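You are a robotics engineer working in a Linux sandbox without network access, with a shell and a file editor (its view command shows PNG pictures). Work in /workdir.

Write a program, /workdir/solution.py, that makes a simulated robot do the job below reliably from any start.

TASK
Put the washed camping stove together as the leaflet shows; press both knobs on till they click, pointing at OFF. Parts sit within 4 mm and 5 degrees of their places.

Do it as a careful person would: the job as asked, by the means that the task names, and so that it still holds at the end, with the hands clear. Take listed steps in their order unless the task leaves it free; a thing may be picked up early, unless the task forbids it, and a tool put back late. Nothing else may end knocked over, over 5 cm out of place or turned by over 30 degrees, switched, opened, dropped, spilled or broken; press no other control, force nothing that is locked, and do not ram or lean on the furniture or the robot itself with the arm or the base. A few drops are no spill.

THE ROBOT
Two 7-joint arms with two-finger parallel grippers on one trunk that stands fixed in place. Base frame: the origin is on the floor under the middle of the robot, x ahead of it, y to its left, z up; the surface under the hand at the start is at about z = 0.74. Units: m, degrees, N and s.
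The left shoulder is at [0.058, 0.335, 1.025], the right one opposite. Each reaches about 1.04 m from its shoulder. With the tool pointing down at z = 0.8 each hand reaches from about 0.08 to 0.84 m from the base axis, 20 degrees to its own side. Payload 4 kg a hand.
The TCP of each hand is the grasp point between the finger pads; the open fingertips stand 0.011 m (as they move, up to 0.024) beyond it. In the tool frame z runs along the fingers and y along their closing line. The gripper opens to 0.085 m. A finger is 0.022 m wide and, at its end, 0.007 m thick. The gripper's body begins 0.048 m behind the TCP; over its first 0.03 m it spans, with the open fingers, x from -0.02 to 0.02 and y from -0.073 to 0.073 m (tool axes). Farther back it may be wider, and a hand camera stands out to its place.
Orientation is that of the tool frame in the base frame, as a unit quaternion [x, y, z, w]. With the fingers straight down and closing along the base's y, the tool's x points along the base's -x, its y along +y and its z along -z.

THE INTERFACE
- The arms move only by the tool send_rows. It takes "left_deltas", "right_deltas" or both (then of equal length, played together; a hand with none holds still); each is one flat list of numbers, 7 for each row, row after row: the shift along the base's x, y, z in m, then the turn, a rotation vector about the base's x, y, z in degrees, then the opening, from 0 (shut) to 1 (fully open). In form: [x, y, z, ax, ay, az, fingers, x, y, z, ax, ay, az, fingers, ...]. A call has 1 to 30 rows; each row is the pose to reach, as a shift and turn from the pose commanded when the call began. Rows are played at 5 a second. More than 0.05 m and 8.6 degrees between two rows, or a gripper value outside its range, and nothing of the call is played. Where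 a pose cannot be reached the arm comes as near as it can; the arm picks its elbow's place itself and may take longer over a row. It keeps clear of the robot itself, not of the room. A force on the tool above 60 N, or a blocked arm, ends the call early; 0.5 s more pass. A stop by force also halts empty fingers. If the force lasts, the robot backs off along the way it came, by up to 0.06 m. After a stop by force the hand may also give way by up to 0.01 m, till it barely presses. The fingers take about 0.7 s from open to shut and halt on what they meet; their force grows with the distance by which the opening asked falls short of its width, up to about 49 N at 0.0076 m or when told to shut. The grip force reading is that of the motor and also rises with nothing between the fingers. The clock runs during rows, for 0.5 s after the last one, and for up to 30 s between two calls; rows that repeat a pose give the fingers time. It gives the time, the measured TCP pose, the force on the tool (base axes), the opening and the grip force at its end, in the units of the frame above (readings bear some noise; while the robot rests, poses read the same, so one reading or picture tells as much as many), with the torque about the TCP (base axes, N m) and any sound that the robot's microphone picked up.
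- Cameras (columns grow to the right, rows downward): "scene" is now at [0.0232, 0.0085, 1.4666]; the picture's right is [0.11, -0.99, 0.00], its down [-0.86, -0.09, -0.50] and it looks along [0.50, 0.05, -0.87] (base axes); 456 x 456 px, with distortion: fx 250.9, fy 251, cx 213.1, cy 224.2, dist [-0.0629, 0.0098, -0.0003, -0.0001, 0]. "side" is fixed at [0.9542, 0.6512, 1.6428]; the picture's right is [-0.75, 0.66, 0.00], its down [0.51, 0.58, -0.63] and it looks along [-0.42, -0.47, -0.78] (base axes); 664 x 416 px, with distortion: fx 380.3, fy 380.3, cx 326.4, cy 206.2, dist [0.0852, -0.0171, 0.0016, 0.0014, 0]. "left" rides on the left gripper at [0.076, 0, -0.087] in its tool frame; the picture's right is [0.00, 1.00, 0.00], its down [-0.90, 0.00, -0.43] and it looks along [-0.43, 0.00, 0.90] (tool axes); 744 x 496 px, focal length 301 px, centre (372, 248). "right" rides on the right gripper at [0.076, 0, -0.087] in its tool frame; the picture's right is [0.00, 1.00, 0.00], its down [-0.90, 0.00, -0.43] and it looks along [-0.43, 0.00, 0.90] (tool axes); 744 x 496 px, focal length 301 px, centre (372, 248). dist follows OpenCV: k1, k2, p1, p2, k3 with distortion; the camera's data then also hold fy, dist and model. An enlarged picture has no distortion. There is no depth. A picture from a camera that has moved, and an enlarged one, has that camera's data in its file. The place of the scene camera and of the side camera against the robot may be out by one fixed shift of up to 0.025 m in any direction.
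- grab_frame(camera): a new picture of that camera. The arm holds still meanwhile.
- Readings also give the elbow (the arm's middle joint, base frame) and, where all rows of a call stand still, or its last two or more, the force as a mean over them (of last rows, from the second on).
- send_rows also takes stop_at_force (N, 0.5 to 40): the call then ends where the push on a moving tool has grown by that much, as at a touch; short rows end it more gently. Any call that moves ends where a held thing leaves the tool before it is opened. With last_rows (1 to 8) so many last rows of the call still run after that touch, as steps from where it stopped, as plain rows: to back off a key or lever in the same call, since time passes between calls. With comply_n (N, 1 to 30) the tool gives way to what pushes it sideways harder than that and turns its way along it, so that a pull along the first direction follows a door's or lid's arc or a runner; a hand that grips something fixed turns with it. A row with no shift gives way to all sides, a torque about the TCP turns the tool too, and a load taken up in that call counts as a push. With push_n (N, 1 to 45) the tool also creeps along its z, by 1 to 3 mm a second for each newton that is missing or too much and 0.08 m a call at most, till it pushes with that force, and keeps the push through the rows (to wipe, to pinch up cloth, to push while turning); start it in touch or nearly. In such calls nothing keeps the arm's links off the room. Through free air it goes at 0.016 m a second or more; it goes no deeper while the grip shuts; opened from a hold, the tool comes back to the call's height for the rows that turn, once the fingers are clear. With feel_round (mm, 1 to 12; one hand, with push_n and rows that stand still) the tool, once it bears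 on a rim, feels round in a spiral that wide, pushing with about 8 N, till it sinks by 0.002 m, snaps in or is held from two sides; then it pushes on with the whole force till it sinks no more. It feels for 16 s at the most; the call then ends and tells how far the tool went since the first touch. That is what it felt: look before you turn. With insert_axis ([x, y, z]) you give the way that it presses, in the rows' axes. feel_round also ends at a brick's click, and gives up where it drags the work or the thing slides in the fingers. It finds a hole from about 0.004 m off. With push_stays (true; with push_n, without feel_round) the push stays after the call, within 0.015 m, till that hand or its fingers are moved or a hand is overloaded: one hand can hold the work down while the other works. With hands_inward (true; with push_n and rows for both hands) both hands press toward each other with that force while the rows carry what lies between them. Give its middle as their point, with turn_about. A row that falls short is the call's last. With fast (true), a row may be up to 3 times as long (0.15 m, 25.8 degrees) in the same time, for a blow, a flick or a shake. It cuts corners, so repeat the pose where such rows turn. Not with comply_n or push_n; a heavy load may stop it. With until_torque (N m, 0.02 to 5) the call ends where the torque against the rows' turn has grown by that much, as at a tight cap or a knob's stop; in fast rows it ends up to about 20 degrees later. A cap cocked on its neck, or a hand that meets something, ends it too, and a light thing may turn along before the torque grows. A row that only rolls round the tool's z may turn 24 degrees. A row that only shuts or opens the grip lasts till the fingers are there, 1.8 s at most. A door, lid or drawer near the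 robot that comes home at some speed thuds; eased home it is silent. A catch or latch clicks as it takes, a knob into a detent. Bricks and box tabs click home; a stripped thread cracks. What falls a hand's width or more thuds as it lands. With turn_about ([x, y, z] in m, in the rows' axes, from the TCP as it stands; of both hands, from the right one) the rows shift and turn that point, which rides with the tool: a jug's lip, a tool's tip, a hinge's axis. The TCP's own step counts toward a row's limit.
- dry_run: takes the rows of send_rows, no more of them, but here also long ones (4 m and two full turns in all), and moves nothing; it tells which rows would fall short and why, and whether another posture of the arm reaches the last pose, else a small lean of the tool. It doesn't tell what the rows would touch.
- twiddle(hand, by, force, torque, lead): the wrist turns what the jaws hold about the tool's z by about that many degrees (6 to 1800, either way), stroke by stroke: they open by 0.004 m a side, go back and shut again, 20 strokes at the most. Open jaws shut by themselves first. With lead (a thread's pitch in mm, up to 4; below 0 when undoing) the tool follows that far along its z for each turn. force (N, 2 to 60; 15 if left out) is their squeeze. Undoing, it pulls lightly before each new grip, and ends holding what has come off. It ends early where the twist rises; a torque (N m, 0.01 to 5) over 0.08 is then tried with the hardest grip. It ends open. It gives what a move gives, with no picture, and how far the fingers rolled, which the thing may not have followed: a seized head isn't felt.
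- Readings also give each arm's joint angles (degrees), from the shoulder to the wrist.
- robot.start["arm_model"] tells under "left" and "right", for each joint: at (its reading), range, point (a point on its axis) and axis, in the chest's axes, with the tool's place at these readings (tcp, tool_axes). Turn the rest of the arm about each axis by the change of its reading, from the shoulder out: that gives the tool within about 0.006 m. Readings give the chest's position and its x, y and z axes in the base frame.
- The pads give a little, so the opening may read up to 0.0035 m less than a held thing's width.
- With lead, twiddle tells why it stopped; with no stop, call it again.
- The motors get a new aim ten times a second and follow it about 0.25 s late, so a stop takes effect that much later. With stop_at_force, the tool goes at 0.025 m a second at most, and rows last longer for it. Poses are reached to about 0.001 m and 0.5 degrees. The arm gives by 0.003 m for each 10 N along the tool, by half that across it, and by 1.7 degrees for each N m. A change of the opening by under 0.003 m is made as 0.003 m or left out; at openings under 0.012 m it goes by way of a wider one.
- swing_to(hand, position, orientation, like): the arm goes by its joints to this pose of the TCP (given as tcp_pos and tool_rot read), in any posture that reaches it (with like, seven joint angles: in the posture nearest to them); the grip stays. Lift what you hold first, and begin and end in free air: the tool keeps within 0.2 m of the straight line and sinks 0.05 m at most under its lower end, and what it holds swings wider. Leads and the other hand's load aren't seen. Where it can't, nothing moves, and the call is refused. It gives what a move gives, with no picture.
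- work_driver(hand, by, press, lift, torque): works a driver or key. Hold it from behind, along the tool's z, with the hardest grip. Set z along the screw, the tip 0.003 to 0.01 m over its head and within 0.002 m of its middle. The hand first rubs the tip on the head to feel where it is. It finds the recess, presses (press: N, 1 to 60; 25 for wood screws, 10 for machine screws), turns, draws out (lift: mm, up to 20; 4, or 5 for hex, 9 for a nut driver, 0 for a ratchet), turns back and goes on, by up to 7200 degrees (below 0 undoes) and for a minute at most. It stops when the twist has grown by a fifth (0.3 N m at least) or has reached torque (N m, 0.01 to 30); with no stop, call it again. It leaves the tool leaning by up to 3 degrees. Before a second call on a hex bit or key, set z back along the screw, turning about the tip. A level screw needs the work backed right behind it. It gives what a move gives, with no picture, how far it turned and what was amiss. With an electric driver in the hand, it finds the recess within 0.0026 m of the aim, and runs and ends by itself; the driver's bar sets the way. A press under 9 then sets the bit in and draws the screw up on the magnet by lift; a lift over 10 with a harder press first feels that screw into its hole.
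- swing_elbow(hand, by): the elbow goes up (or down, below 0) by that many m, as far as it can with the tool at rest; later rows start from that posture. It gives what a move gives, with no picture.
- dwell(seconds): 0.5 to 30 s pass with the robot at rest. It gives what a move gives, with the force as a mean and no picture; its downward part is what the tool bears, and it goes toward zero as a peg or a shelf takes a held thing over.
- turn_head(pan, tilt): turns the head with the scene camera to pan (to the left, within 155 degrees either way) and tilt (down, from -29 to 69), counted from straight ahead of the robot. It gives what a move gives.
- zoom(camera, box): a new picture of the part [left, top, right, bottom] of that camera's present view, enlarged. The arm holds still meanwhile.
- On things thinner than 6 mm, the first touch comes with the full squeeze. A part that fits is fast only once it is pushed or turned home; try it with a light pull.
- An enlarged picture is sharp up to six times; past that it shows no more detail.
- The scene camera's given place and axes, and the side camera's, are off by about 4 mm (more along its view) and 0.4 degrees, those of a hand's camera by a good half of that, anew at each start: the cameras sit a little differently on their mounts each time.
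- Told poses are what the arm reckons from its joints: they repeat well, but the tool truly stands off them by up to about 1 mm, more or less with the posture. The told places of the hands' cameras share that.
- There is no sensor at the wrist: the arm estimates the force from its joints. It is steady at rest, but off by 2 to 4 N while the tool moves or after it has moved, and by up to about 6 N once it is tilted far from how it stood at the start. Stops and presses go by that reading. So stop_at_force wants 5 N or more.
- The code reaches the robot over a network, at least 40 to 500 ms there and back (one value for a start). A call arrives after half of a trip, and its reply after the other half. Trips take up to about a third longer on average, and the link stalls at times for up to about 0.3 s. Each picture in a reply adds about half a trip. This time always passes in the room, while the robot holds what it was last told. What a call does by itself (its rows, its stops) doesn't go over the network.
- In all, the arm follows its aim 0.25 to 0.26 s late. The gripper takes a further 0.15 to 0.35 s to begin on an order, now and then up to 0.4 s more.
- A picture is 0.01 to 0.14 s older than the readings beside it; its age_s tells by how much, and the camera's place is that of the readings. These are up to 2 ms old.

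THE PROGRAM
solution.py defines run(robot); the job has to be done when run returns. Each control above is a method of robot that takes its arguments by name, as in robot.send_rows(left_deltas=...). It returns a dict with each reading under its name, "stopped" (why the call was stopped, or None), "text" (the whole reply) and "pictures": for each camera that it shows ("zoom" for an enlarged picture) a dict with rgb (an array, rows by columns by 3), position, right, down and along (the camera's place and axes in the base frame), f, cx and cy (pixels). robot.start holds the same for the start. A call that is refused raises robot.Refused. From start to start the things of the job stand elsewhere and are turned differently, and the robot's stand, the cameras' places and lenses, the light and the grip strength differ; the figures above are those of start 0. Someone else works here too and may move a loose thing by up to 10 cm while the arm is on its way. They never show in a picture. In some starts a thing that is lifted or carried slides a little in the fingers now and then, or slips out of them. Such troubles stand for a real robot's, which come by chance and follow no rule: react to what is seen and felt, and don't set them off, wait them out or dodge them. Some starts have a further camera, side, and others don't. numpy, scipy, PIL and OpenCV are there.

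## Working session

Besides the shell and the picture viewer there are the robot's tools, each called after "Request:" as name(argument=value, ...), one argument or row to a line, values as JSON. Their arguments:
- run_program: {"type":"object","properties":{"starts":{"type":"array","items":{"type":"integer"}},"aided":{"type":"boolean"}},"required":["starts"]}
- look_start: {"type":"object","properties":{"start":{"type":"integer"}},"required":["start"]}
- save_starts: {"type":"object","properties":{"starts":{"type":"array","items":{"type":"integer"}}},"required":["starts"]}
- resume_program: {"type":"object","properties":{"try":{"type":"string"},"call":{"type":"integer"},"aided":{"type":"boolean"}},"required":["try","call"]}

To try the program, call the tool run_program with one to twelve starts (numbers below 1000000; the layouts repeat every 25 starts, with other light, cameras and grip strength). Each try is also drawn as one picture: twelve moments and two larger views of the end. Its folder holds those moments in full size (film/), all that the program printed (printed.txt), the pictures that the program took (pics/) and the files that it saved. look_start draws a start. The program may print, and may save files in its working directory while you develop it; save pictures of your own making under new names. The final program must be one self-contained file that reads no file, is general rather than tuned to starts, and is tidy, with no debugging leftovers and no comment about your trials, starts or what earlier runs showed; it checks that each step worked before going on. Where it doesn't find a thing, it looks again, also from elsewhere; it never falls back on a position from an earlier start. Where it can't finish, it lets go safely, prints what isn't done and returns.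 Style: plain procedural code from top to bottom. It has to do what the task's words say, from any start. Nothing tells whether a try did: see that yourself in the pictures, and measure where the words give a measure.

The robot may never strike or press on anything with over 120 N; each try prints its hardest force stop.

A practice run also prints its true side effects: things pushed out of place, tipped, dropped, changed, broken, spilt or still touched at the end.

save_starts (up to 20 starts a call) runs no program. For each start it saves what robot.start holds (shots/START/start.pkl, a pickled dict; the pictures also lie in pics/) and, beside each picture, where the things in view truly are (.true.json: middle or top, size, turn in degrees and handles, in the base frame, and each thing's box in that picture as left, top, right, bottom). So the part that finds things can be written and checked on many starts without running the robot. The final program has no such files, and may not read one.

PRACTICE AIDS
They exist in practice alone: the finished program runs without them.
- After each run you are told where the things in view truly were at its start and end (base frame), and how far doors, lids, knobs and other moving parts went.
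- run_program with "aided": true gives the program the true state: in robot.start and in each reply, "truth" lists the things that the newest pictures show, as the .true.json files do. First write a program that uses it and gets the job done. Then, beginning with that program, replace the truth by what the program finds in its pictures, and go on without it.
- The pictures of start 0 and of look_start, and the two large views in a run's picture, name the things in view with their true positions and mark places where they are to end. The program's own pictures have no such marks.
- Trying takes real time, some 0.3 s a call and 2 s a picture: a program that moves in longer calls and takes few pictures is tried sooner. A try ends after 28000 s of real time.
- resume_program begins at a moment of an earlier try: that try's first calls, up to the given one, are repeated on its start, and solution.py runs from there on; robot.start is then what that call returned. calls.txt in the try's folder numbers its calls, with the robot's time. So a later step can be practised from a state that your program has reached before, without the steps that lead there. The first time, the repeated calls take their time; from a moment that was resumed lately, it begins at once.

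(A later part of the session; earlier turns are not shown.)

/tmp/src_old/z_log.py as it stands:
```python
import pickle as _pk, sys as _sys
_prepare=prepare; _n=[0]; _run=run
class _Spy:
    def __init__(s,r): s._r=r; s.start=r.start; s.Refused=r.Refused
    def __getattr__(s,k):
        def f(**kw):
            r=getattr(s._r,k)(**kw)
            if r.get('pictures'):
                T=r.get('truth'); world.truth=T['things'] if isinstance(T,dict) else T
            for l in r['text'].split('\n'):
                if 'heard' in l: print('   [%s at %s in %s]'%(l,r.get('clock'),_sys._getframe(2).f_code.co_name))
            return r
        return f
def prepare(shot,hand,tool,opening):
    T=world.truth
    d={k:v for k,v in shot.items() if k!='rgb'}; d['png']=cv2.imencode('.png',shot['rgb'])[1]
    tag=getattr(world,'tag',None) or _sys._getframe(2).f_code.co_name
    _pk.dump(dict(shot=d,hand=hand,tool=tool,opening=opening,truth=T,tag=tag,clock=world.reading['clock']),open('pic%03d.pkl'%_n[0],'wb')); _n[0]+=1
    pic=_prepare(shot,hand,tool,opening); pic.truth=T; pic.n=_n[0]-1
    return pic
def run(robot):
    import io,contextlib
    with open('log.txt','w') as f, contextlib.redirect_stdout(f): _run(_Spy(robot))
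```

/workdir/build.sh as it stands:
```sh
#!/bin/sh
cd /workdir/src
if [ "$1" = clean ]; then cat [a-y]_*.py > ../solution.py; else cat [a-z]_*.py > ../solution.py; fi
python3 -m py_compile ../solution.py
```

```bash
cd /workdir && cat src/e_plan.py src/f_find.py
```

```text
# ---------------------------------------------------------------- choosing a grasp

def seat_of(part):
    x, y = (SPINDLE_X, SPINDLE_Y) if part.kind is KNOB else (CHANNEL_X, CHANNEL_Y) if part.kind is SHIELD else (0, JET_Y)
    return world.stove @ frame((x, y * part.side, part.kind.seat), 45 if part.kind is PAN else 0)


def on_stove(poses, margin=0.0):
    x, y, _ = np.moveaxis(place_of(inv(world.stove) @ poses), -1, 0)
    return (np.abs(x + 23) < 106 + margin) & (np.abs(y) < 195 + margin)


def gripper_points(opening):
    """Points on the outside of the hand, in the tool frame."""
    half, tip = opening / 2, tip_length(opening)
    layers = [(tip, 11, half + 7.5), (tip - 7, 11, half + 10), (tip - 12, 11, half + 14), (tip - 24, 11, half + 14),
              (tip - 36, 15, half + 18), (tip - 46, 19, half + 36), (-45, 20, max(half + 36, 55)),
              (-70, 20, 66 + half / 4), (-97, 20, 66 + half / 4), (-125, 39, 39), (-190, 46, 46), (-260, 46, 46)]
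    points = [(x * a, y * side, z) for z, x, y in layers for a in (-1, 0, 1) for side in (-1, 1)]
    points += [(x, half * side, tip) for x in (-11, 11) for side in (-1, 1)]
    points += [(x, y, z) for x, z in ((66, -95), (103, -100), (103, -128), (-57, -96), (-57, -136)) for y in (-19, 19)]
    points += [(90, y, z) for z in (-150, -195) for y in (-46, 0, 46)]
    return np.array(points, float)


def obstacles(handled, spot):
    """Upright boxes with round corners, as (pose, half length, half width, corner radius, top).

    The handled part is left out, and so is all that it is meant to sit on at the given spot.
    """
    boxes = []
    for side in (1, -1):
        boxes += [(world.stove @ shift(CHANNEL_X, CHANNEL_Y * side), 82, 7, 0, DECK + 24),
                  (world.stove @ shift(0, JET_Y * side), 0, 0, 10, DECK + 18),
                  (world.stove @ shift(SPINDLE_X, SPINDLE_Y * side), 0, 0, 3, DECK + 14)]
    for part in world.parts:
        if part is not handled and part.pose is not None:
            size = (75, 5, 0) if part.kind is SHIELD else (0, 0, part.kind.radius)
            boxes.append((part.pose, *size, part.pose[2, 3] + part.kind.height))
    boxes = [box for box in boxes if gap_between(box[0], spot) > 6]
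    boxes += [(part.stand, 84, 18, 0, TABLE + 30) for part in world.parts if part.stand is not None]
    return boxes + [(world.stove @ shift(-23), 106, 195, 0, DECK)]


def leaflet_zone():
    """Boxes that fill the room behind the stove where the leaflet leans; it does not reach where a part has stood."""
    edges = world.leaflet_edges
    for part in world.parts:
        if part.pose is not None:
            x, y, _ = place_of(inv(world.stove) @ part.pose)
            if x + part.kind.radius > 190:
                side = 1 if y > 0 else -1
                edges[side] = min(edges[side], abs(y) - part.kind.radius - 15)
    middle, width = (edges[1] - edges[-1]) / 2, (edges[1] + edges[-1]) / 2
    return [(world.stove @ shift(250 + 17 * step, middle), 100, width, 0, TABLE + 35 * (step + 1)) for step in range(8)]


def room_to(box, points):
    """For each set of points, the least distance to the box; below zero inside it."""
    pose, length, width, radius, top = box
    flat = np.abs((points[..., :2] - pose[:2, 3]) @ turn("z", yaw_of(pose))[:2, :2]) - (length, width)
    beside = norm(np.maximum(flat, 0), axis=-1) + np.minimum(flat.max(axis=-1), 0) - radius
    return np.maximum(beside, 2.5 * (points[..., 2] - top)).min(axis=-1)


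def crowding(tools, opening, boxes):
    """A cost for each tool pose that grows as the hand comes close to anything."""
    points = apply(tools, gripper_points(opening))
    rooms = np.array([room_to(box, points) for box in boxes] + [10 * (points[..., 2].min(axis=-1) - TABLE)])
    cost = np.where(rooms < 1, np.inf, (np.maximum(10 - rooms, 0) / 3) ** 2).sum(axis=0)
    return cost + (np.maximum(10 - np.min([room_to(box, points) for box in leaflet_zone()], axis=0), 0) / 5) ** 2


def strain(hand, tools):
    """A cost for each tool pose that grows toward the limits of the arm."""
    wrist = place_of(tools) - WRIST_TO_TCP * tools[:, :3, 2]
    offset = wrist - SHOULDER[hand]
    span = norm(offset, axis=1)
    ahead = bearing(hand, wrist)
    twist = np.abs(wrap(heading_of(tools) - ahead))
    knee = np.arccos(np.clip((FOREARM ** 2 + span ** 2 - UPPER_ARM ** 2) / (2 * FOREARM * span), -1, 1))
    slope = np.arcsin(offset[:, 2] / span) - knee
    forearm = np.c_[np.cos(slope) * cos(ahead), np.cos(slope) * sin(ahead), np.sin(slope)]
    bend = np.degrees(np.arccos(np.clip(np.sum(forearm * tools[:, :3, 2], axis=1), -1, 1)))
    across = np.maximum(-SIDE[hand] * ahead - 30, 0)
    cost = (twist / 80) ** 2 + (np.maximum(span - 670, 0) / 25) ** 2 + (across / 20) ** 2
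    return np.where((span < 718) & (span > 310) & (twist < 140) & (bend < 105), cost, np.inf)


def grasp_of(kind, hold, lean):
    """The tool's pose in the frame of the part that it holds."""
    x, y, z, roll = hold
    return shift(x, y, z) @ stance(lean, roll) @ shift(8 * sin(lean), 0, -tip_length(kind.width))


def plan(part, goal):
    """The cheapest way to take the part and put it down at the goal, or None.

    It names the hand, the tool's pose in the part's frame, and the turn that the part gets against the goal.
    """
    kind, best = part.kind, None
    angles = np.arange(0, 360, 10)
    spins = np.array([turn("z", angle) for angle in angles])
    fitting = ((angles[:, None] - angles) % kind.symmetry == 0) & (angles[:, None] % kind.grip_step == 0)
    ends = (part.pose, goal)
    nearby = [obstacles(part, end) for end in ends]
    for hold in kind.holds:
        for lean in range(0, 46, 5):
            if best and lean / 8 > best.cost:
                break
            grasps = spins @ grasp_of(kind, hold, lean)
            tools = [end @ grasps for end in ends]
            tight = [crowding(tools[i], kind.width + 2 * gap, nearby[i]) for i, gap in enumerate((kind.gap, 4))]
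            for hand in HANDS:
                costs = [tight[i] + np.maximum(strain(hand, tools[i]), strain(hand, raised(
                    tools[i], ends[i][2, 3], cruising_height()))) for i in (0, 1)]
                total = np.where(fitting, costs[0][:, None] + costs[1], np.inf) + lean / 8 + (lean / 25) ** 4
                take, put = np.unravel_index(np.argmin(total), total.shape)
                if total[take, put] < (best.cost if best else np.inf):
                    best = Record(cost=total[take, put], hand=hand, hold=hold, grasp=grasps[take],
                                  spin=turn("z", angles[put] - angles[take]))
    return best


# ---------------------------------------------------------------- finding things

def set_up(robot):
    world.robot, world.reading = robot, robot.start
    world.opening = {hand: FULL_OPENING for hand in HANDS}
    world.wrist_sense, world.camera, world.stove = {}, {}, None
    world.leaflet_edges = {1: 320.0, -1: 320.0}
    for hand in HANDS:
        model, shot = robot.start["arm_model"][hand], robot.start["pictures"][hand]
        world.wrist_sense[hand] = -np.sign(np.dot(model["axis"][6], model["tool_axes"][2]))
        told = shift(*np.multiply(shot["position"], 1000))
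        told[:3, :3] = Rotation.from_matrix(np.c_[shot["right"], shot["down"], shot["along"]]).as_matrix()
        world.camera[hand] = Record(mount=inv(tool_pose(hand)) @ told, focus=shot["f"], calibrated=False,
                                    size=np.array(shot["rgb"].shape[1::-1]), tint=np.median(warmth_of(shot["rgb"] * 1.0)))
    pairs = ([DRIP] * 2, BODIES, FLAMES, CAPS, [PAN] * 2, [KNOB] * 2, [SHIELD] * 2)
    world.parts = [Record(kind=kind, side=side, pose=None, stand=None, done=False)
                   for pair in pairs for kind, side in zip(pair, (1, -1))]


def calibrate(hand):
    """Find from the open finger pads how the camera truly sits on the hand."""
    camera, shape = world.camera[hand], finger_shape(grip_width(hand))
    picture = take_picture(hand, place_of(tool_pose(hand) @ shift(z=-5)), 45)
    picture.free[3:-3, 3:-3] = 1
    steps = np.mgrid[-6:6.1:0.75, -7.5:7.6:0.75, -14:14.1:2].reshape(3, -1).T @ camera.mount[:3, :3].T
    fit = locate(shape, picture, picture.tool @ motion(np.c_[steps, 0 * steps]), 0.75, (5, 5, 5, 0.2, 0.2, 0.2))
    if fit.quality > 0.6:
        camera.mount, camera.calibrated = inv(fit.pose) @ picture.pose, True


def overview(offset=0):
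    """Pictures of the whole table from both hands."""
    pictures = []
    for hand in HANDS:
        rise(hand, 60)
        world.opening[hand] = FULL_OPENING
    rows = ((500, 12), (620, 18), (740, 28))
    for y, (x, lean) in [(450, row) for row in rows] + [(160, row) for row in rows[::-1]]:
        travel({hand: [frame((x + offset, (y + offset) * SIDE[hand], TABLE + 420)) @ stance(lean) @ shift(*-CAMERA_PLACE)]
                for hand in HANDS})
        for hand in HANDS:
            if not world.camera[hand].calibrated:
                calibrate(hand)
            pictures.append(take_picture(hand))
    for hand in HANDS:
        world.camera[hand].tint = np.percentile(np.concatenate(
            [warmth_of(picture.colour)[picture.free > 0] for picture in pictures if picture.hand == hand]), 75)
    return pictures


def in_view(picture, poses):
    pixels = project(picture, place_of(poses))
    return sample(picture.free, pixels.reshape(-1, 1, 2)[:32000])[:, 0] > 0.99 if len(poses) <= 32000 else np.concatenate(
        [in_view(picture, poses[:32000]), in_view(picture, poses[32000:])])


def find_stove(pictures):
    fits = []
    for picture in pictures:
        if abs(picture.pose[1, 3]) < 300:
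            poses = poses_round(frame((picture.pose[0, 3] + 60, 0, DECK)), (110, 220), 5, range(-10, 11, 2))
            rough = best_poses(STOVE, picture, poses, 5, 1, 1)[0]
            fits.append(locate(STOVE, picture, poses_round(rough.pose, 6, 1.5, (-1, 0, 1)), 1.5, (5, 5, 3, 0, 0, 3)))
    fits = [fit for fit in fits if fit.quality > 0.55]
    if not fits:
        return False
    best = max(fits, key=lambda fit: fit.quality)
    steps = [step_of(inv(best.pose) @ fit.pose) for fit in fits if gap_between(fit.pose, best.pose) < 6]
    pose = best.pose @ motion(np.median(steps, axis=0))
    world.stove = frame((*place_of(pose)[:2], DECK), yaw_of(pose))
    for part in world.parts:
        if part.done:
            part.pose = seat_of(part)
    return True


def candidates(kind, pictures, count):
    """The best fits of such a part standing on the table."""
    grain, turns = (6, range(0, 180, 6)) if kind is SHIELD else (3, (0,))
    rough = []
    for picture in pictures:
        ray = picture.pose[:3, :3] @ (0, -0.3, 1)
        middle = place_of(picture.pose) + ray * (TABLE - picture.pose[2, 3]) / ray[2]
        poses = poses_round(frame((*middle[:2], TABLE + (4 if kind is SHIELD else 0))), (200, 240), grain, turns)
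        poses = poses[~on_stove(poses, 10)]
        if len(poses):
            rough += best_poses(kind.outline, picture, poses, grain, count, kind.radius)
    chosen = []
    for fit in sorted(rough, key=lambda fit: -fit.score):
        if len(chosen) < 2 * count and sum(gap_between(fit.pose, other.pose) < kind.radius for other in chosen) < 2:
            chosen.append(fit)
    return [pin_down(kind, fit.picture, fit.pose, 5, 1.5) for fit in chosen]


def spacing(kind):
    """The room that such a part takes for itself round its middle."""
    return 18 if kind is SHIELD else 0.75 * kind.radius


def find_parts(pictures):
    """Give each missing part the best fit that no other part has."""
    missing = [part for part in world.parts if part.pose is None]
    fits = [(kind, fit) for kind in KINDS if any(part.kind is kind for part in missing)
            for fit in candidates(kind, pictures, kind.count + 2)]
    for kind, fit in sorted(fits, key=lambda pair: -pair[1].quality):
        waiting = [part for part in missing if part.kind is kind and part.pose is None]
        taken = any(gap_between(part.pose, fit.pose) < spacing(kind) + spacing(part.kind)
                    for part in world.parts if part.pose is not None)
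        if waiting and not taken and fit.quality > 0.62:
            part = max(waiting, key=lambda part: part.side * (fit.pose[1, 3] - world.stove[1, 3]))
            part.pose = fit.pose
            part.stand = fit.pose if kind is SHIELD else None
    for kind in KINDS:
        pair = [part for part in missing if part.kind is kind and part.pose is not None]
        if len(pair) == 2 and pair[0].pose[1, 3] < pair[1].pose[1, 3]:
            pair[0].pose, pair[0].stand, pair[1].pose, pair[1].stand = pair[1].pose, pair[1].stand, pair[0].pose, pair[0].stand


def survey():
    """Find the stove and all parts whose place is not known, from other viewpoints too if need be."""
    for offset in (0, 50, -30):
        pictures = overview(offset)
        if find_stove(pictures) or world.stove is not None:
            find_parts(pictures)
            if all(part.pose is not None for part in world.parts):
                return
    if world.stove is None:
        raise Trouble("the stove was not found")


def look_down_on(spot, height, turned=0):
    """A picture from above, taken by the hand that gets there best."""
    views = []
    for hand in HANDS:
        leans = np.arange(5, 46, 5)
        tools = np.array([frame(spot, bearing(hand, spot) + turned) @ shift(-height * np.tan(np.radians(lean - 11)), 0, height)
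                          @ stance(lean) @ shift(*-CAMERA_PLACE) for lean in leans])
        costs = strain(hand, tools) + crowding(tools, FULL_OPENING, obstacles(None, shift())) + np.abs(leans - 12) / 8
        views.append((costs.min() + abs(spot[1] - SHOULDER[hand][1]) / 500, hand, tools[costs.argmin()]))
    _, hand, tool = min(views, key=lambda view: view[0])
    make_room_for(hand)
    rise(hand)
    world.opening[hand] = FULL_OPENING
    move(hand, tool)
    return take_picture(hand)


def search(part, last_seen):
    """Find a part again that is not where it was."""
    part.pose = None
    for turned in (0, 40):
        find_parts([look_down_on(np.r_[place_of(last_seen)[:2], TABLE], 330, turned)])
        if part.pose is not None:
            return
    survey()
```

```bash
cd /workdir && cat src/g_job.py src/z_log.py
```

```text
# ---------------------------------------------------------------- the steps of the job

def middle_of(kind, pose):
    return place_of(pose @ shift(z=kind.height / 2))


def look_closely(hand, part):
    """The pose of the part under the hand, or None if it isn't there."""
    kind = part.kind
    picture = take_picture(hand, middle_of(kind, part.pose), kind.radius + 25)
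    fit = pin_down(kind, picture, part.pose, 12, 1.2)
    return fit.pose if fit.quality > 0.68 else None


def take(part):
    """Pick the part up; returns the way of holding it, or None if it has to be tried anew."""
    kind, way = part.kind, plan(part, seat_of(part))
    if way is None:
        raise Trouble("no hand can take it where it lies")
    hand = way.hand
    make_room_for(hand)
    rise(hand)
    world.opening[hand] = kind.width + 2 * kind.gap
    tool, clear = part.pose @ way.grasp, kind.height - way.hold[2] + 15
    cross_to(hand, raised(tool, part.pose[2, 3] + way.hold[2], max(cruising_height(), part.pose[2, 3] + kind.height + 15)))
    move(hand, shift(z=clear) @ tool, pace=25)
    expected, part.pose = part.pose, look_closely(hand, part)
    if part.pose is None:
        search(part, expected)
        return None
    if gap_between(part.pose, expected) > 6 or abs(wrap(yaw_of(part.pose) - yaw_of(expected))) > 12:
        return None
    tool = part.pose @ way.grasp
    settle(hand, shift(z=clear) @ tool, 0.8)
    feel_down(hand, tool_pose(hand)[2, 3] - tool[2, 3], 10, 5)
    if tool_pose(hand)[2, 3] < tool[2, 3] + 2.5:
        set_grip(hand, 0)
        if abs(grip_width(hand) - kind.width) < 2.5:
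            way.held = inv(tool_pose(hand)) @ part.pose
            way.held[1, 3] = inv(way.grasp)[1, 3]
            world.carried = Record(part=part, way=way)
            return way
        set_grip(hand, kind.width + 2 * kind.gap)
    rise(hand)
    return None


def look_in_hand(part, way):
    """Measure how the part sits in the fingers now."""
    kind, tool = part.kind, tool_pose(way.hand)
    if abs(grip_width(way.hand) - kind.width) > 3 or grip_width(way.hand) < 1:
        raise Trouble("it is not in the fingers")
    if kind is not SHIELD:
        picture = take_picture(way.hand, middle_of(kind, tool @ way.held), kind.radius + 18)
        fit = pin_loosely(kind, picture, tool @ way.held, (2, 2, 3, 2.5, 2.5, 0), 3000)
        if fit.quality < 0.5:
            raise Trouble("it can't be made out in the fingers")
        way.held = inv(tool) @ fit.pose


def look_at_seat(part, hand):
    """The part's seat, measured on what it is to sit on."""
    kind, seat = part.kind, seat_of(part)
    stack = [other for other in world.parts if other.done and other.side == part.side and other.kind is not DRIP]
    if kind is KNOB or kind is SHIELD or not stack:
        shape, height = SPINDLE if kind is KNOB else CHANNEL if kind is SHIELD else JET, 0
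    else:
        shape, height = stack[-1].kind.shape, stack[-1].kind.seat
    base = seat @ shift(z=height - kind.seat)
    picture = take_picture(hand, place_of(base @ shift(z=10)), np.abs(shape.edges[:, 0, :2]).max() + 18)
    fit = locate(shape, picture, poses_round(base, 10, 0.8), 0.8, (5, 5, 0.4, 0, 0, 0.3 if kind is SHIELD else 0), base)
    if fit.quality < 0.55:
        raise Trouble("its seat is not to be seen")
    return frame((*place_of(fit.pose)[:2], seat[2, 3]), yaw_of(fit.pose))


def put(part, way):
    """Carry the part to its seat and lower it till it is down on it."""
    kind, hand = part.kind, way.hand
    rise(hand, tool_pose(hand)[2, 3] - part.pose[2, 3])
    aside = (0, 25) if kind is SHIELD else (-60 - way.hold[0], -0.85 * way.hold[1])
    for nudge in ((0, 0), (0, 0), (1, 0), (-1, 0), (0, 1), (0, -1)):
        seat = seat_of(part)
        tool = raised(seat @ way.spin @ inv(way.held), seat[2, 3], cruising_height())
        cross_to(hand, shift(*turn("z", heading_of(tool))[:2, :2] @ aside) @ tool, pace=30)
        look_in_hand(part, way)
        seat = look_at_seat(part, hand)
        tool = seat @ shift(*np.multiply(nudge, (3 if kind is SHIELD else 1, 1))) @ way.spin @ inv(way.held)
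        ready = shift(z=kind.entry + 7) @ tool
        move(hand, raised(tool, seat[2, 3], cruising_height()), ready, pace=25)
        settle(hand, ready, 0.35)
        feel_down(hand, kind.entry + 14, 8)
        short = tool_pose(hand)[2, 3] - tool[2, 3]
        if short < (10 if kind is SHIELD else 2.2):
            return seat
        rise(hand, tool[2, 3] - seat[2, 3])
    raise Trouble("it does not go down on its seat")


def let_go(hand, kind):
    set_grip(hand, max(13, kind.width + 8))
    world.carried = None
    rise(hand, 30 + (30 if kind is SHIELD else 0))


def check_seat(part, hand, seat):
    """Look whether the part sits as it should."""
    kind = part.kind
    if kind is SHIELD:
        move(hand, shift(y=-70 * part.side, z=30) @ tool_pose(hand))
    picture = take_picture(hand, middle_of(kind, seat), kind.radius + 25)
    if kind is SHIELD:
        spread = (3, 1, 2, 3, 1, 0.5)
        fit = locate(SHEET, picture, scatter(seat, spread, 3000), 1.2, spread, seat)
    else:
        fit = pin_loosely(kind, picture, seat, (2, 2, 1.5, 1.5, 1.5, 0), 3000)
    off = step_of(inv(seat) @ fit.pose)
    if fit.quality < 0.5 or norm(off[:3]) > 3.5 or tilt_of(fit.pose) > 5 or (kind.marks and abs(off[5]) > 3.5):
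        part.pose = fit.pose if fit.quality >= 0.5 else seat
        return False
    part.pose = fit.pose
    return True


def press_knob(part, hand):
    """Press the knob down with the shut fingertips, harder and harder, till it clicks."""
    top = place_of(part.pose)[:2], seat_of(part)[2, 3] + KNOB.height
    tool = frame((*top[0], top[1] + tip_length(0)), bearing(hand, place_of(part.pose))) @ stance(0)
    world.opening[hand] = 0
    move(hand, raised(tool, top[1], cruising_height()), shift(z=8) @ tool, pace=25)
    settle(hand, shift(z=8) @ tool, 0.5)
    rest = push_on(hand)
    clicked = False
    if feel_down(hand, 14, 6, 2):
        while not clicked and push_on(hand) - rest < 50 and tool_pose(hand)[2, 3] > tool[2, 3] - 5:
            stopped = play({hand: [shift(z=-1.5) @ tool_pose(hand)] * 2})
            clicked = bool(world.reading.get("heard"))
            if stopped:
                break
    rise(hand)
    if not clicked:
        raise Trouble("it does not click")


def put_away():
    """Let go safely of what a hand still holds; returns that part."""
    part, way = world.carried.part, world.carried.way
    hand = way.hand
    if grip_width(hand) > max(part.kind.width - 4, 1):
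        tool = part.pose @ inv(way.held)
        rise(hand, tool[2, 3] - part.pose[2, 3])
        cross_to(hand, raised(tool, part.pose[2, 3], cruising_height()), pace=30)
        move(hand, shift(z=part.kind.entry + 7) @ tool, pace=25)
        feel_down(hand, part.kind.entry + 14, 8)
        let_go(hand, part.kind)
    else:
        world.carried = None
        world.robot.dwell(seconds=1)
        search(part, tool_pose(hand) @ way.held)


def fit_part(part):
    if part.pose is None:
        survey()
    if part.pose is None:
        raise Trouble("it is not to be found")
    way = take(part)
    if way is None:
        return
    seat = put(part, way)
    let_go(way.hand, part.kind)
    if not check_seat(part, way.hand, seat):
        return
    if part.kind is KNOB:
        press_knob(part, way.hand)
        if not check_seat(part, way.hand, seat @ shift(z=-1)):
            return
    part.done = True


def name_of(part):
    return f"{part.kind.name} ({'left' if part.side > 0 else 'right'})"


def run(robot):
    set_up(robot)
    world.carried = None
    try:
        survey()
        for part in world.parts:
            for _ in range(8):
                try:
                    fit_part(part)
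                except Trouble as trouble:
                    print(f"{name_of(part)}: {trouble}")
                    if world.carried:
                        put_away()
                if part.done:
                    break
            else:
                raise Trouble(f"giving up on the {name_of(part)}")
    except Trouble as trouble:
        print(trouble)
    for hand in HANDS:
        park(hand)
    left = [name_of(part) for part in world.parts if not part.done]
    print("Not done: " + ", ".join(left) if left else "The stove is put together.")


import pickle as _pk, sys as _sys, time as _time
np.set_printoptions(suppress=True,precision=1,linewidth=200)
_prepare=prepare; _n=[0]; _run=run
_TN={'knob':'stove knob'}
def _true(kind,near):
    T=getattr(world,'truth',None) or []
    c=[t for t in T if t['name']==_TN.get(kind.name,kind.name)]
    if not c: return ''
    t=min(c,key=lambda t:norm(np.array(t['centre'][:2])*1e3-place_of(near)[:2]))
    e=middle_of(kind,near)-np.array(t['centre'])*1e3
    return 'err %s'%e+(' yaw %.1f'%wrap(yaw_of(near)-t['yaw']-(45 if kind is PAN else 90),kind.symmetry) if kind.symmetry>10 else '')+' tilt %.1f/%s'%(tilt_of(near),t['tilt'])
class _Spy:
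    def __init__(s,r): s._r=r; s.start=r.start; s.Refused=r.Refused
    def __getattr__(s,k):
        def f(**kw):
            r=getattr(s._r,k)(**kw)
            if r.get('pictures'):
                T=r.get('truth'); world.truth=T['things'] if isinstance(T,dict) else T
            for l in r['text'].split('\n'):
                if 'heard' in l: print('   [%s (%r) at %s in %s]'%(l,r.get('heard'),r.get('clock'),_sys._getframe(2).f_code.co_name))
            if r.get('stopped') and 'stop_at_force' not in kw: print('   STOPPED',r['stopped'],r.get('clock'),[(h,np.round(np.multiply(r[h+'_tcp_pos'],1e3))) for h in HANDS if h+'_deltas' in kw])
            return r
        return f
def _stack():
    f=_sys._getframe(1); names=[]; part=None
    while f:
        if f.f_code.co_name[0] not in '_<' and f.f_globals is globals(): names.append(f.f_code.co_name)
        if part is None and f.f_code.co_name in ('fit_part','put_away','search') : part=f.f_locals.get('part')
        f=f.f_back
    return names,part
def prepare(shot,hand,tool,opening):
    d={k:v for k,v in shot.items() if k!='rgb'}; d['png']=cv2.imencode('.png',shot['rgb'])[1]
    names,part=_stack()
    tag=names[2]+(' '+part.kind.name if part else '')
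    state=dict(camera={h:vars(c).copy() for h,c in world.camera.items()},stove=world.stove,parts=[(p.pose,p.stand,p.done) for p in world.parts],part=part and [p is part for p in world.parts].index(True),held=getattr(world,'carried',None) and world.carried.way.held)
    _pk.dump(dict(shot=d,hand=hand,tool=tool,opening=opening,truth=getattr(world,'truth',None),tag=tag,clock=world.reading['clock'],state=state),open('pic%03d.pkl'%_n[0],'wb')); _n[0]+=1
    return _prepare(shot,hand,tool,opening)
def _wrap(name,after):
    fn=globals()[name]
    def _g(*a,**k):
        r=fn(*a,**k); after(r,*a); return r
    globals()[name]=_g
_last=[None]
_wrap('locate',lambda r,*a:_last.__setitem__(0,r))
def _q(): return '#%03d q%.2f'%(_n[0]-1,_last[0].quality)
_wrap('calibrate',lambda r,h:print('calib',h,_q(),place_of(world.camera[h].mount)))
_wrap('find_stove',lambda r,p:print('stove',r,None if world.stove is None else (place_of(world.stove),round(yaw_of(world.stove),2)),[round(c.tint,2) for c in world.camera.values()]))
_wrap('find_parts',lambda r,p:print('found #%03d'%(_n[0]-1),'; '.join('%s %s'%(''.join(w[0] for w in q.kind.name.split()),'MISSING' if q.pose is None else place_of(q.pose)[:2].round()) for q in world.parts if not q.done)))
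_wrap('plan',lambda r,p,g:print('==',name_of(p),'t=%.0f'%world.reading['clock'],r and (r.hand,'lean %.0f'%tilt_of(turn('x',180)@r.grasp),'cost %.1f'%r.cost)))
_wrap('look_closely',lambda r,h,p:print('  low',_q(),'NOT THERE' if r is None else (place_of(r)-place_of(p.pose),_true(p.kind,r))))
_wrap('look_in_hand',lambda r,p,w:print('  hand',_q(),'w %.1f'%grip_width(w.hand),step_of(w.grasp@w.held),_true(p.kind,tool_pose(w.hand)@w.held)))
_wrap('look_at_seat',lambda r,p,h:print('  seat',_q(),step_of(inv(seat_of(p))@r)[[0,1,5]]))
_wrap('check_seat',lambda r,p,h,s:print('  check',_q(),'ok' if r else 'BAD',step_of(inv(s)@_last[0].pose),_true(p.kind,p.pose)))
def _fd(r,h,*a):
    f=_sys._getframe(2); L=f.f_locals
    if 'tool' in L: print('  down in',f.f_code.co_name,r,place_of(tool_pose(h))-place_of(L['tool']),'F',world.reading[h+'_force']) if r or f.f_code.co_name!='take' else None
_wrap('feel_down',_fd)
_rise=rise
def rise(hand,*a):
    f=_sys._getframe(1)
    if f.f_code.co_name=='press_knob': print('  pressed',world.reading[hand+'_force'],place_of(tool_pose(hand))-place_of(f.f_locals['tool']))
    return _rise(hand,*a)
def run(robot):
    import io,contextlib,traceback
    with open('log.txt','w') as f, contextlib.redirect_stdout(f):
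        try: _run(_Spy(robot))
        except Exception: traceback.print_exc(file=f)
        print('END t=%.0f cpu=%.0f'%(world.reading['clock'],_time.process_time()))
    print(''.join(open('log.txt').readlines()[-2:]))
```

```bash
cd /workdir && ./build.sh
```

```text
(no output)
```

Request:
run_program(
  starts=[0,1,2],
  aided=true,
)

```text
start 0: the program ran to its end; ended at 656 s after 405 calls; force stops 0; side effects: none; picture: runs/015_start0/film.png
truly, at the start (base frame, m): drip ring middle [0.552, 0.363, 0.747], turned -95.0 degrees; large burner body middle [0.404, 0.31, 0.75], turned 148.0 degrees; large flame ring middle [0.458, 0.156, 0.748], turned -81.0 degrees; large burner cap middle [0.461, 0.53, 0.747], turned -128.0 degrees; pan support middle [0.717, 0.344, 0.768], turned -176.0 degrees; wind shield middle [0.75, 0.474, 0.786], turned -82.0 degrees; drip ring middle [0.498, -0.318, 0.747], turned -3.0 degrees; small burner body middle [0.479, -0.119, 0.75], turned -24.0 degrees; small flame ring middle [0.412, -0.05, 0.748], turned -4.0 degrees; small burner cap middle [0.539, -0.437, 0.747], turned 28.0 degrees; pan support middle [0.695, -0.25, 0.768], turned -70.0 degrees; wind shield middle [0.792, -0.402, 0.786], turned -112.0 degrees; stove knob middle [0.444, 0.078, 0.75], turned -54.0 degrees; stove knob middle [0.492, 0.005, 0.75], turned -142.0 degrees; camping stove middle [0.658, 0.05, 0.781], turned -90.0 degrees; shield stand middle [0.75, 0.474, 0.755], turned -82.0 degrees
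truly, at the end (base frame, m): drip ring middle [0.674, 0.143, 0.805], turned -112.0 degrees; large burner body middle [0.675, 0.145, 0.813], turned 128.0 degrees; large flame ring middle [0.676, 0.145, 0.825], turned -81.0 degrees; large burner cap middle [0.676, 0.145, 0.835], turned -178.0 degrees; pan support middle [0.675, 0.144, 0.826], turned -180.0 degrees; wind shield middle [0.665, 0.236, 0.84], turned -90.0 degrees; drip ring middle [0.674, -0.045, 0.805], turned 38.0 degrees; small burner body middle [0.675, -0.045, 0.813], turned -33.0 degrees; small flame ring middle [0.675, -0.046, 0.825], turned -27.0 degrees; small burner cap middle [0.675, -0.046, 0.835], turned 58.0 degrees; pan support middle [0.676, -0.045, 0.826], turned 0.0 degrees; wind shield middle [0.664, -0.136, 0.84], turned -90.0 degrees; stove knob middle [0.57, 0.082, 0.811], turned -90.0 degrees; stove knob middle [0.57, 0.018, 0.811], turned -90.0 degrees
The stove is put together.
END t=656 cpu=32

start 1: the program ran to its end; ended at 498 s after 327 calls; force stops 0; side effects: none; picture: runs/015_start1/film.png
truly, at the start (base frame, m): drip ring middle [0.632, 0.402, 0.747], turned -89.0 degrees; large burner body middle [0.563, 0.283, 0.75], turned -87.0 degrees; large flame ring middle [0.577, 0.206, 0.748], turned -94.0 degrees; large burner cap middle [0.613, 0.625, 0.747], turned -128.0 degrees; pan support middle [0.891, 0.411, 0.768], turned -10.0 degrees; wind shield middle [0.648, 0.493, 0.786], turned -90.0 degrees; drip ring middle [0.602, -0.218, 0.747], turned -77.0 degrees; small burner body middle [0.571, -0.082, 0.75], turned -50.0 degrees; small flame ring middle [0.524, 0.038, 0.748], turned 106.0 degrees; small burner cap middle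 [0.574, -0.387, 0.747], turned -180.0 degrees; pan support middle [0.795, -0.2, 0.768], turned -70.0 degrees; wind shield middle [0.749, -0.334, 0.786], turned -83.0 degrees; stove knob middle [0.607, 0.129, 0.75], turned 173.0 degrees; stove knob middle [0.59, 0.069, 0.75], turned -8.0 degrees; shield stand middle [0.749, -0.334, 0.755], turned -83.0 degrees; camping stove middle [0.758, 0.1, 0.781], turned -90.0 degrees
truly, at the end (base frame, m): drip ring middle [0.774, 0.195, 0.805], turned -139.0 degrees; large burner body middle [0.774, 0.195, 0.813], turned -67.0 degrees; large flame ring middle [0.774, 0.195, 0.825], turned -94.0 degrees; large burner cap middle [0.775, 0.195, 0.835], turned -173.0 degrees; pan support middle [0.775, 0.195, 0.826], turned -90.0 degrees; wind shield middle [0.765, 0.287, 0.841], turned -90.0 degrees; drip ring middle [0.773, 0.005, 0.805], turned -118.0 degrees; small burner body middle [0.774, 0.005, 0.813], turned -20.0 degrees; small flame ring middle [0.774, 0.005, 0.825], turned 126.0 degrees; small burner cap middle [0.774, 0.005, 0.835], turned -139.0 degrees; pan support middle [0.775, 0.006, 0.826], turned 0.0 degrees; wind shield middle [0.764, -0.086, 0.84], turned -90.0 degrees; stove knob middle [0.67, 0.132, 0.811], turned -90.0 degrees; stove knob middle [0.67, 0.068, 0.811], turned -90.0 degrees; shield stand middle [0.648, 0.493, 0.755], turned -90.0 degrees
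The stove is put together.
END t=498 cpu=30

start 2: the program ran to its end; ended at 653 s after 412 calls; force stops 0; side effects: none; picture: runs/015_start2/film.png
truly, at the start (base frame, m): drip ring middle [0.621, 0.336, 0.747], turned -92.0 degrees; large burner body middle [0.485, -0.112, 0.75], turned -101.0 degrees; large flame ring middle [0.41, 0.168, 0.748], turned 65.0 degrees; large burner cap middle [0.511, 0.463, 0.747], turned -69.0 degrees; pan support middle [0.789, 0.31, 0.768], turned -99.0 degrees; wind shield middle [0.657, 0.467, 0.786], turned -67.0 degrees; drip ring middle [0.524, -0.324, 0.747], turned -171.0 degrees; small burner body middle [0.434, -0.183, 0.75], turned -86.0 degrees; small flame ring middle [0.417, 0.015, 0.748], turned 122.0 degrees; small burner cap middle [0.517, -0.552, 0.747], turned 42.0 degrees; pan support middle [0.695, -0.3, 0.768], turned -70.0 degrees; wind shield middle [0.575, -0.455, 0.786], turned -102.0 degrees; stove knob middle [0.5, 0.056, 0.75], turned 123.0 degrees; stove knob middle [0.494, -0.041, 0.75], turned -63.0 degrees; camping stove middle [0.657, 0.0, 0.781], turned -90.0 degrees; shield stand middle [0.657, 0.467, 0.755], turned -67.0 degrees
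truly, at the end (base frame, m): drip ring middle [0.675, 0.094, 0.805], turned -109.0 degrees; large burner body middle [0.675, 0.095, 0.813], turned -140.0 degrees; large flame ring middle [0.675, 0.095, 0.825], turned 75.0 degrees; large burner cap middle [0.676, 0.095, 0.835], turned -99.0 degrees; pan support middle [0.676, 0.095, 0.826], turned -180.0 degrees; wind shield middle [0.663, 0.186, 0.84], turned -90.0 degrees; drip ring middle [0.675, -0.094, 0.805], turned -151.0 degrees; small burner body middle [0.674, -0.095, 0.813], turned -85.0 degrees; small flame ring middle [0.674, -0.094, 0.825], turned 102.0 degrees; small burner cap middle [0.674, -0.094, 0.835], turned 92.0 degrees; pan support middle [0.674, -0.094, 0.826], turned 0.0 degrees; wind shield middle [0.664, -0.188, 0.841], turned -90.0 degrees; stove knob middle [0.57, 0.032, 0.811], turned -90.0 degrees; stove knob middle [0.57, -0.032, 0.811], turned -90.0 degrees; shield stand middle [0.575, -0.455, 0.755], turned -102.0 degrees; shield stand middle [0.657, 0.467, 0.755], turned -67.0 degrees
The stove is put together.
END t=653 cpu=31
```

```bash
cd /workdir && cat runs/015_start0/log.txt
```

```text
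calib left #000 q0.94 [ 76.7  -2.  -92.9]
calib right #002 q0.94 [ 74.2  -0.1 -88.3]
stove True (array([674.7,  49.5, 798. ]), np.float64(0.32)) [np.float32(0.28), np.float32(0.23)]
found #013 dr [554. 363.]; dr [ 499. -318.]; lbb [403. 308.]; sbb [ 480. -119.]; lfr [459. 155.]; sfr [414. -52.]; lbc [461. 530.]; sbc [ 540. -438.]; ps [718. 343.]; ps [ 696. -250.]; k [445.  77.]; k [492.   5.]; ws [750. 474.]; ws [ 794. -403.]
== drip ring (left) t=24 ('left', 'lean 9', 'cost 0.0')
  low #014 q0.86 (array([-1.5,  0.4, -0.1]), 'err [ 0.3 -0.  -0.2] tilt 0.0/0')
  hand #015 q0.88 w 3.7 [-0.7  0.4 -0.1  0.   0.1 -0.2] err [-1.1 -0.4  0.2] tilt 0.2/0
  seat #016 q0.99 [-0.5 -0.2  0. ]
  down in put True [ 0.3 -0.2 -0.7] F [-1.1, 1.2, 1.6]
  check #017 q0.92 ok [ 0.4 -0.1 -0.4  0.4  0.2 -0. ] err [ 0.1  1.1 -0.4] tilt 0.5/0
== drip ring (right) t=76 ('right', 'lean 9', 'cost 0.1')
  low #018 q0.10 NOT THERE
found #019 dr [ 554. -353.]; lbb [403. 308.]; sbb [ 480. -119.]; lfr [459. 155.]; sfr [414. -52.]; lbc [461. 530.]; sbc [ 540. -438.]; ps [718. 343.]; ps [ 696. -250.]; k [445.  77.]; k [492.   5.]; ws [750. 474.]; ws [ 794. -403.]
== drip ring (right) t=92 ('right', 'lean 9', 'cost 0.1')
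  low #020 q0.95 (array([-0.5,  0.6,  0.1]), 'err [-0.2 -0.3  0.2] tilt 0.0/0')
  hand #021 q0.83 w 2.0 [-0.   0.4  5.   0.4 -1.6  0.1] err [ 0.3 -0.4 -0.7] tilt 1.8/2
  seat #022 q0.99 [-1.5  0.9  0. ]
  down in put True [ 0.8  0.  -0.2] F [-0.5, 1.6, 0.7]
  check #023 q0.95 ok [-0.1 -0.4  0.1 -0.2 -0.2 -0. ] err [-0.4 -0.   0.1] tilt 0.3/0
== large burner body (left) t=118 ('left', 'lean 0', 'cost 0.0')
  low #024 q0.93 (array([ 1.3,  2.2, -0.1]), 'err [ 0.6  0.  -0. ] tilt 0.0/0')
  hand #025 q0.71 w 56.1 [-0.3 -0.   0.3 -0.2  0.   0.2] err [ 0.6 -0.3  0.2] tilt 0.2/0
  seat #026 q0.99 [0.3 0.3 0. ]
  down in put True [ 0.2 -0.7 -0.1] F [-1.1, 0.6, 2.5]
  check #027 q0.80 ok [-0.3 -0.6 -0.2 -0.1  0.1 -0. ] err [ 0.2  0.2 -0.2] tilt 0.1/0
== small burner body (right) t=152 ('right', 'lean 5', 'cost 0.6')
  low #028 q0.87 (array([-0.7,  0.2, -0.2]), 'err [ 0.1 -0.  -0.2] tilt 0.0/0')
  hand #029 q0.62 w 39.4 [ 0.9  0.4  0.  -0.5  0.   0.2] err [ 0.2  0.2 -0.5] tilt 0.1/0
  seat #030 q0.99 [-1.3  1.   0. ]
  down in put True [ 0.3 -0.1  0.2] F [-1.7, 0.8, 0.9]
  check #031 q0.78 ok [ 0.5 -0.2  0.1 -0.1 -0.3  0. ] err [0.3 0.3 0.1] tilt 0.3/0
== large flame ring (left) t=186 ('left', 'lean 0', 'cost 0.0')
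  low #032 q0.94 (array([-0.2,  1.6, -0.2]), 'err [ 0.8  0.7 -0.3] tilt 0.0/0')
  hand #033 q0.93 w 58.1 [-0.1 -0.   0.1 -0.3 -0.3  0. ] err [ 0.5  0.8 -0.6] tilt 0.3/0
  seat #034 q0.97 [0.4 0.7 0. ]
  down in put True [ 0.3  0.2 -0.5] F [-1.1, -0.9, 2.9]
  check #035 q0.92 ok [-0.7  0.  -0.8  0.1  0.8 -0. ] err [ 0.1  0.2 -0.8] tilt 0.8/0
== small flame ring (right) t=221 ('right', 'lean 5', 'cost 0.8')
  low #036 q0.94 (array([-1.7,  1.9, -0.1]), 'err [-0.   0.3 -0.1] tilt 0.0/0')
   STOPPED stopped in row 5 (right hand): the held thing left the tool; the commanded pose is now the measured one 240.3 [('right', array([411., -51., 857.]))]
small flame ring (right): stopped in row 5 (right hand): the held thing left the tool; the commanded pose is now the measured one
found #037 sfr [412. -51.]; lbc [461. 530.]; sbc [ 540. -438.]; ps [718. 343.]; ps [ 696. -250.]; k [445.  77.]; k [492.   5.]; ws [750. 474.]; ws [ 794. -403.]
== small flame ring (right) t=245 ('right', 'lean 5', 'cost 0.8')
  low #038 q0.92 (array([-0.4,  0.7, -0.1]), 'err [-0.1 -0.  -0.1] tilt 0.0/0')
  hand #039 q0.94 w 41.1 [ 0.1  0.  -0.4  0.2 -0.5 -0.2] err [ 0.3  0.3 -0.7] tilt 1.2/0
  seat #040 q0.81 [-0.9  0.7  0. ]
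  down in put True [ 0.6 -0.3 -0.1] F [-1.2, 2.1, 1.4]
  check #041 q0.87 ok [ 0.1 -0.7 -0.  -0.1 -0.2 -0. ] err [ 0.4  0.5 -0. ] tilt 0.2/0
== large burner cap (left) t=269 ('left', 'lean 0', 'cost 0.0')
  low #042 q0.95 (array([ 0. ,  0.6, -0.1]), 'err [0.5 0.2 0.3] tilt 0.0/0')
  hand #043 q0.96 w 59.8 [-2.2 -1.4 -1.6  1.1 -2.4  0.3] err [-2.6  0.5 -0.9] tilt 2.8/0
  seat #044 q0.95 [0.4 0.5 0. ]
  down in put True [-0.5  0.7  2.1] F [-1.2, 1.0, 0.4]
  check #045 q0.88 ok [ 1.1 -0.4 -0.3  0.1  0.3  0. ] err [-0.3 -0.4 -0.8] tilt 0.3/0
== small burner cap (right) t=300 ('right', 'lean 5', 'cost 0.6')
  low #046 q0.99 (array([-1.6,  1.1, -0.1]), 'err [-0.6 -0.2  0.4] tilt 0.0/0')
  hand #047 q0.93 w 43.5 [ 0.3 -0.1  0.3 -0.2 -0.1 -0.2] err [-0.4  0.7  0.2] tilt 0.4/0
  seat #048 q0.85 [-1.2  0.5  0. ]
  down in put True [ 0.2 -0.4  0. ] F [-0.3, 0.1, 2.3]
  check #049 q0.96 ok [ 0.3 -0.5 -0.3 -0.1 -0.2 -0. ] err [-0.6  0.5 -0.8] tilt 0.2/0
== pan support (left) t=330 ('left', 'lean 0', 'cost 0.5')
  low #050 q0.89 (array([-0.7,  1.2, -0.1]), 'err [ 0.6  0.2 -0.2] yaw 0.4 tilt 0.0/0')
  hand #051 q0.76 w 4.8 [ 0.3  0.2 -0.5 -1.3  1.4 -2. ] err [ 1.5  0.1 -0.3] yaw -1.3 tilt 1.7/0
  seat #052 q0.95 [ 1.9 -1.5 -0. ]
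  down in put True [-0.4  0.   1.5] F [-1.3, 0.6, 0.4]
  check #053 q0.81 BAD [-2.1  1.4  3.1  1.2  0.5  2.3] err [ 0.7 -1.   3.1] yaw 0.6 tilt 1.3/0
== pan support (left) t=362 ('left', 'lean 0', 'cost 0.3')
  low #054 q0.81 (array([-0.1,  0.1, -0.5]), 'err [ 0.6 -0.8  2.6] yaw 0.7 tilt 1.3/0')
  hand #055 q0.83 w 4.8 [ 0.2  0.3 -1.9 -0.9 -0.2 -0.1] err [ 0.1 -0.2 -0.1] yaw 0.5 tilt 1.3/2
  seat #056 q0.95 [ 1.7 -1.  -0. ]
  down in put True [0.4 0.2 0.4] F [-1.4, -0.2, 1.0]
  check #057 q0.74 BAD [-0.7 -0.2  5.7  1.7  1.6  0.7] err [ 0.9 -0.7  5.7] yaw 1.0 tilt 2.3/0
== pan support (left) t=384 ('left', 'lean 0', 'cost 0.3')
  low #058 q0.77 (array([ 0.7, -0.1, -0.3]), 'err [ 1.6 -0.8  5.4] yaw 0.4 tilt 2.3/0')
  hand #059 q0.82 w 4.8 [ 0.1  1.  -5.2 -1.1 -0.1  0.1] err [ 0.9 -0.3  0.1] yaw 0.6 tilt 1.5/2
  seat #060 q0.96 [ 2.  -1.5 -0. ]
  down in put True [-0.5 -0.5  0.3] F [-0.2, 0.3, 0.8]
  check #061 q0.69 ok [-0.   0.6  2.5 -0.4 -0.8  0. ] err [0.9 1.1 2.5] yaw 0.3 tilt 0.9/0
== pan support (right) t=406 ('right', 'lean 0', 'cost 0.3')
  low #062 q0.91 (array([-0.9, -0.3,  0.2]), 'err [ 0.  -0.2  0.1] yaw 0.1 tilt 0.0/0')
  hand #063 q0.82 w 4.8 [-0.5  0.1  0.3  0.  -0.1  0. ] err [-0.3  0.4 -0.1] yaw 0.3 tilt 0.5/0
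  seat #064 q0.92 [ 0.   0.6 -0. ]
  down in put True [ 0.2 -0.3  0. ] F [-0.5, 0.9, -1.8]
  check #065 q0.80 BAD [ 1.   0.6  5.7  0.7  0.4 -0.3] err [-0.5  2.   5.7] yaw 0.0 tilt 0.8/0
== pan support (right) t=442 ('right', 'lean 0', 'cost 0.2')
  low #066 q0.78 (array([ 0.3, -0.1, -0. ]), 'err [-0.1  1.9  5.6] yaw 0.1 tilt 0.8/0')
  hand #067 q0.85 w 4.8 [-0.1 -0.7 -6.6 -0.8 -0.6  0.1] err [ 0.3  0.2 -0.2] yaw 0.3 tilt 1.2/1
  seat #068 q0.91 [ 0.1  0.4 -0. ]
  down in put True [ 0.   0.5 -0.1] F [-0.5, 0.5, -0.4]
  check #069 q0.79 ok [ 0.5 -0.3 -0.  -0.1 -0.1  0.3] err [-0.4 -0.1 -0. ] yaw 0.6 tilt 0.2/0
== knob (left) t=464 ('left', 'lean 0', 'cost 0.7')
  low #070 q0.97 (array([-0.4,  0.8, -0.3]), 'err [ 0.3 -0.4  0.1] yaw 0.8 tilt 0.0/0')
  hand #071 q0.91 w 32.0 [ 0.3 -0.1  0.3  0.   0.1 -5.8] err [ 0.1 -0.  -0.4] yaw 0.4 tilt 0.3/0
  seat #072 q0.98 [-0.3  0.8  0. ]
  down in put True [0.  0.4 0.1] F [-0.6, 0.5, 3.9]
  check #073 q0.96 ok [-0.   0.5 -0.  -0.1 -0.1 -0.3] err [ 0.2  0.2 -0.5] yaw 0.0 tilt 0.1/0
  down in press_knob True [ 0.1 -0.2 -0.4] F [-0.4, 1.1, 2.8]
   [heard: snap ('snap') at 522.4 in press_knob]
  pressed [-9.8, 6.1, 35.7] [-0.  -0.7 -1.8]
  check #074 q0.97 ok [-0.2  0.  -0.5 -0.1  0.1  0.1] err [ 0.  -0.3 -1. ] yaw 0.5 tilt 0.1/0
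== knob (right) t=525 ('left', 'lean 10', 'cost 2.1')
  low #075 q0.95 (array([-0.2,  0.2, -0.4]), 'err [-0.1  0.  -0. ] yaw 0.5 tilt 0.0/0')
  hand #076 q0.94 w 31.3 [-0.3 -0.1 -0.3  0.1  0.1 -2.9] err [ 0.9  0.  -1. ] yaw 0.1 tilt 0.1/0
  seat #077 q0.98 [-0.5  0.7  0. ]
  down in put True [ 0.3 -0.1  0. ] F [-2.1, -0.2, 2.2]
  check #078 q0.95 ok [ 0.  -0.2 -0.1 -0.2  0.   0.2] err [ 0.4 -0.6 -0.6] yaw 0.5 tilt 0.2/0
  down in press_knob True [ 0.2 -0.2 -0.5] F [-0.9, 0.6, 4.9]
   [heard: snap ('snap') at 577.8 in press_knob]
  pressed [-12.3, 8.6, 43.7] [-0.1 -0.2 -1.7]
  check #079 q0.96 ok [-0.  -0.1 -0.4 -0.1  0.   0.6] err [ 0.4 -0.6 -0.9] yaw 0.9 tilt 0.1/0
== wind shield (left) t=581 ('left', 'lean 10', 'cost 2.0')
  low #080 q0.87 (array([-0.6, -0.2, -0.2]), 'err [-0.4  0.2  0.3] yaw -0.0 tilt 0.0/0')
  hand #080 q0.87 w 2.7 [-1.4  0.   0.   0.   0.4 -0.1] err [ -87.2 -213.6  128.8] yaw -7.5 tilt 0.1/0
  seat #081 q0.97 [ 0.9 -1.   0. ]
  down in put True [ 0.3  0.2 -0.2] F [-1.0, 0.1, 0.6]
  check #082 q0.86 ok [ 0.3 -0.1 -0.1  0.3 -0.5  0.4] err [-0.5 -1.7  0.4] yaw 0.7 tilt 0.6/0
== wind shield (right) t=610 ('right', 'lean 20', 'cost 3.0')
  low #083 q0.91 (array([-2. ,  1.1, -0. ]), 'err [0.2 0.2 0.4] yaw -0.1 tilt 0.0/0')
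  hand #083 q0.91 w 2.7 [-0.  -0.   0.4  0.   0.1 -0.1] err [-125.8  290.6  128.7] yaw 22.2 tilt 0.1/0
  seat #084 q0.93 [ 2.5  1.  -0. ]
  down in put True [-1.3 -0.2 22.4] F [-1.1, 2.3, 0.2]
  hand #084 q0.93 w 2.7 [-0.  -0.   0.4  0.   0.1 -0.1] err [-0.9  1.1 -0.7] yaw 0.3 tilt 0.2/0
  seat #085 q0.93 [-1.7  0.8 -0.1]
  down in put True [ 0.9  0.4 -0.1] F [-1.4, 2.3, 2.3]
  check #086 q0.90 ok [ 0.1  0.2 -0.3 -1.4 -0.1  0. ] err [0.  1.2 0.2] yaw 0.2 tilt 1.4/0
The stove is put together.
END t=656 cpu=32
```

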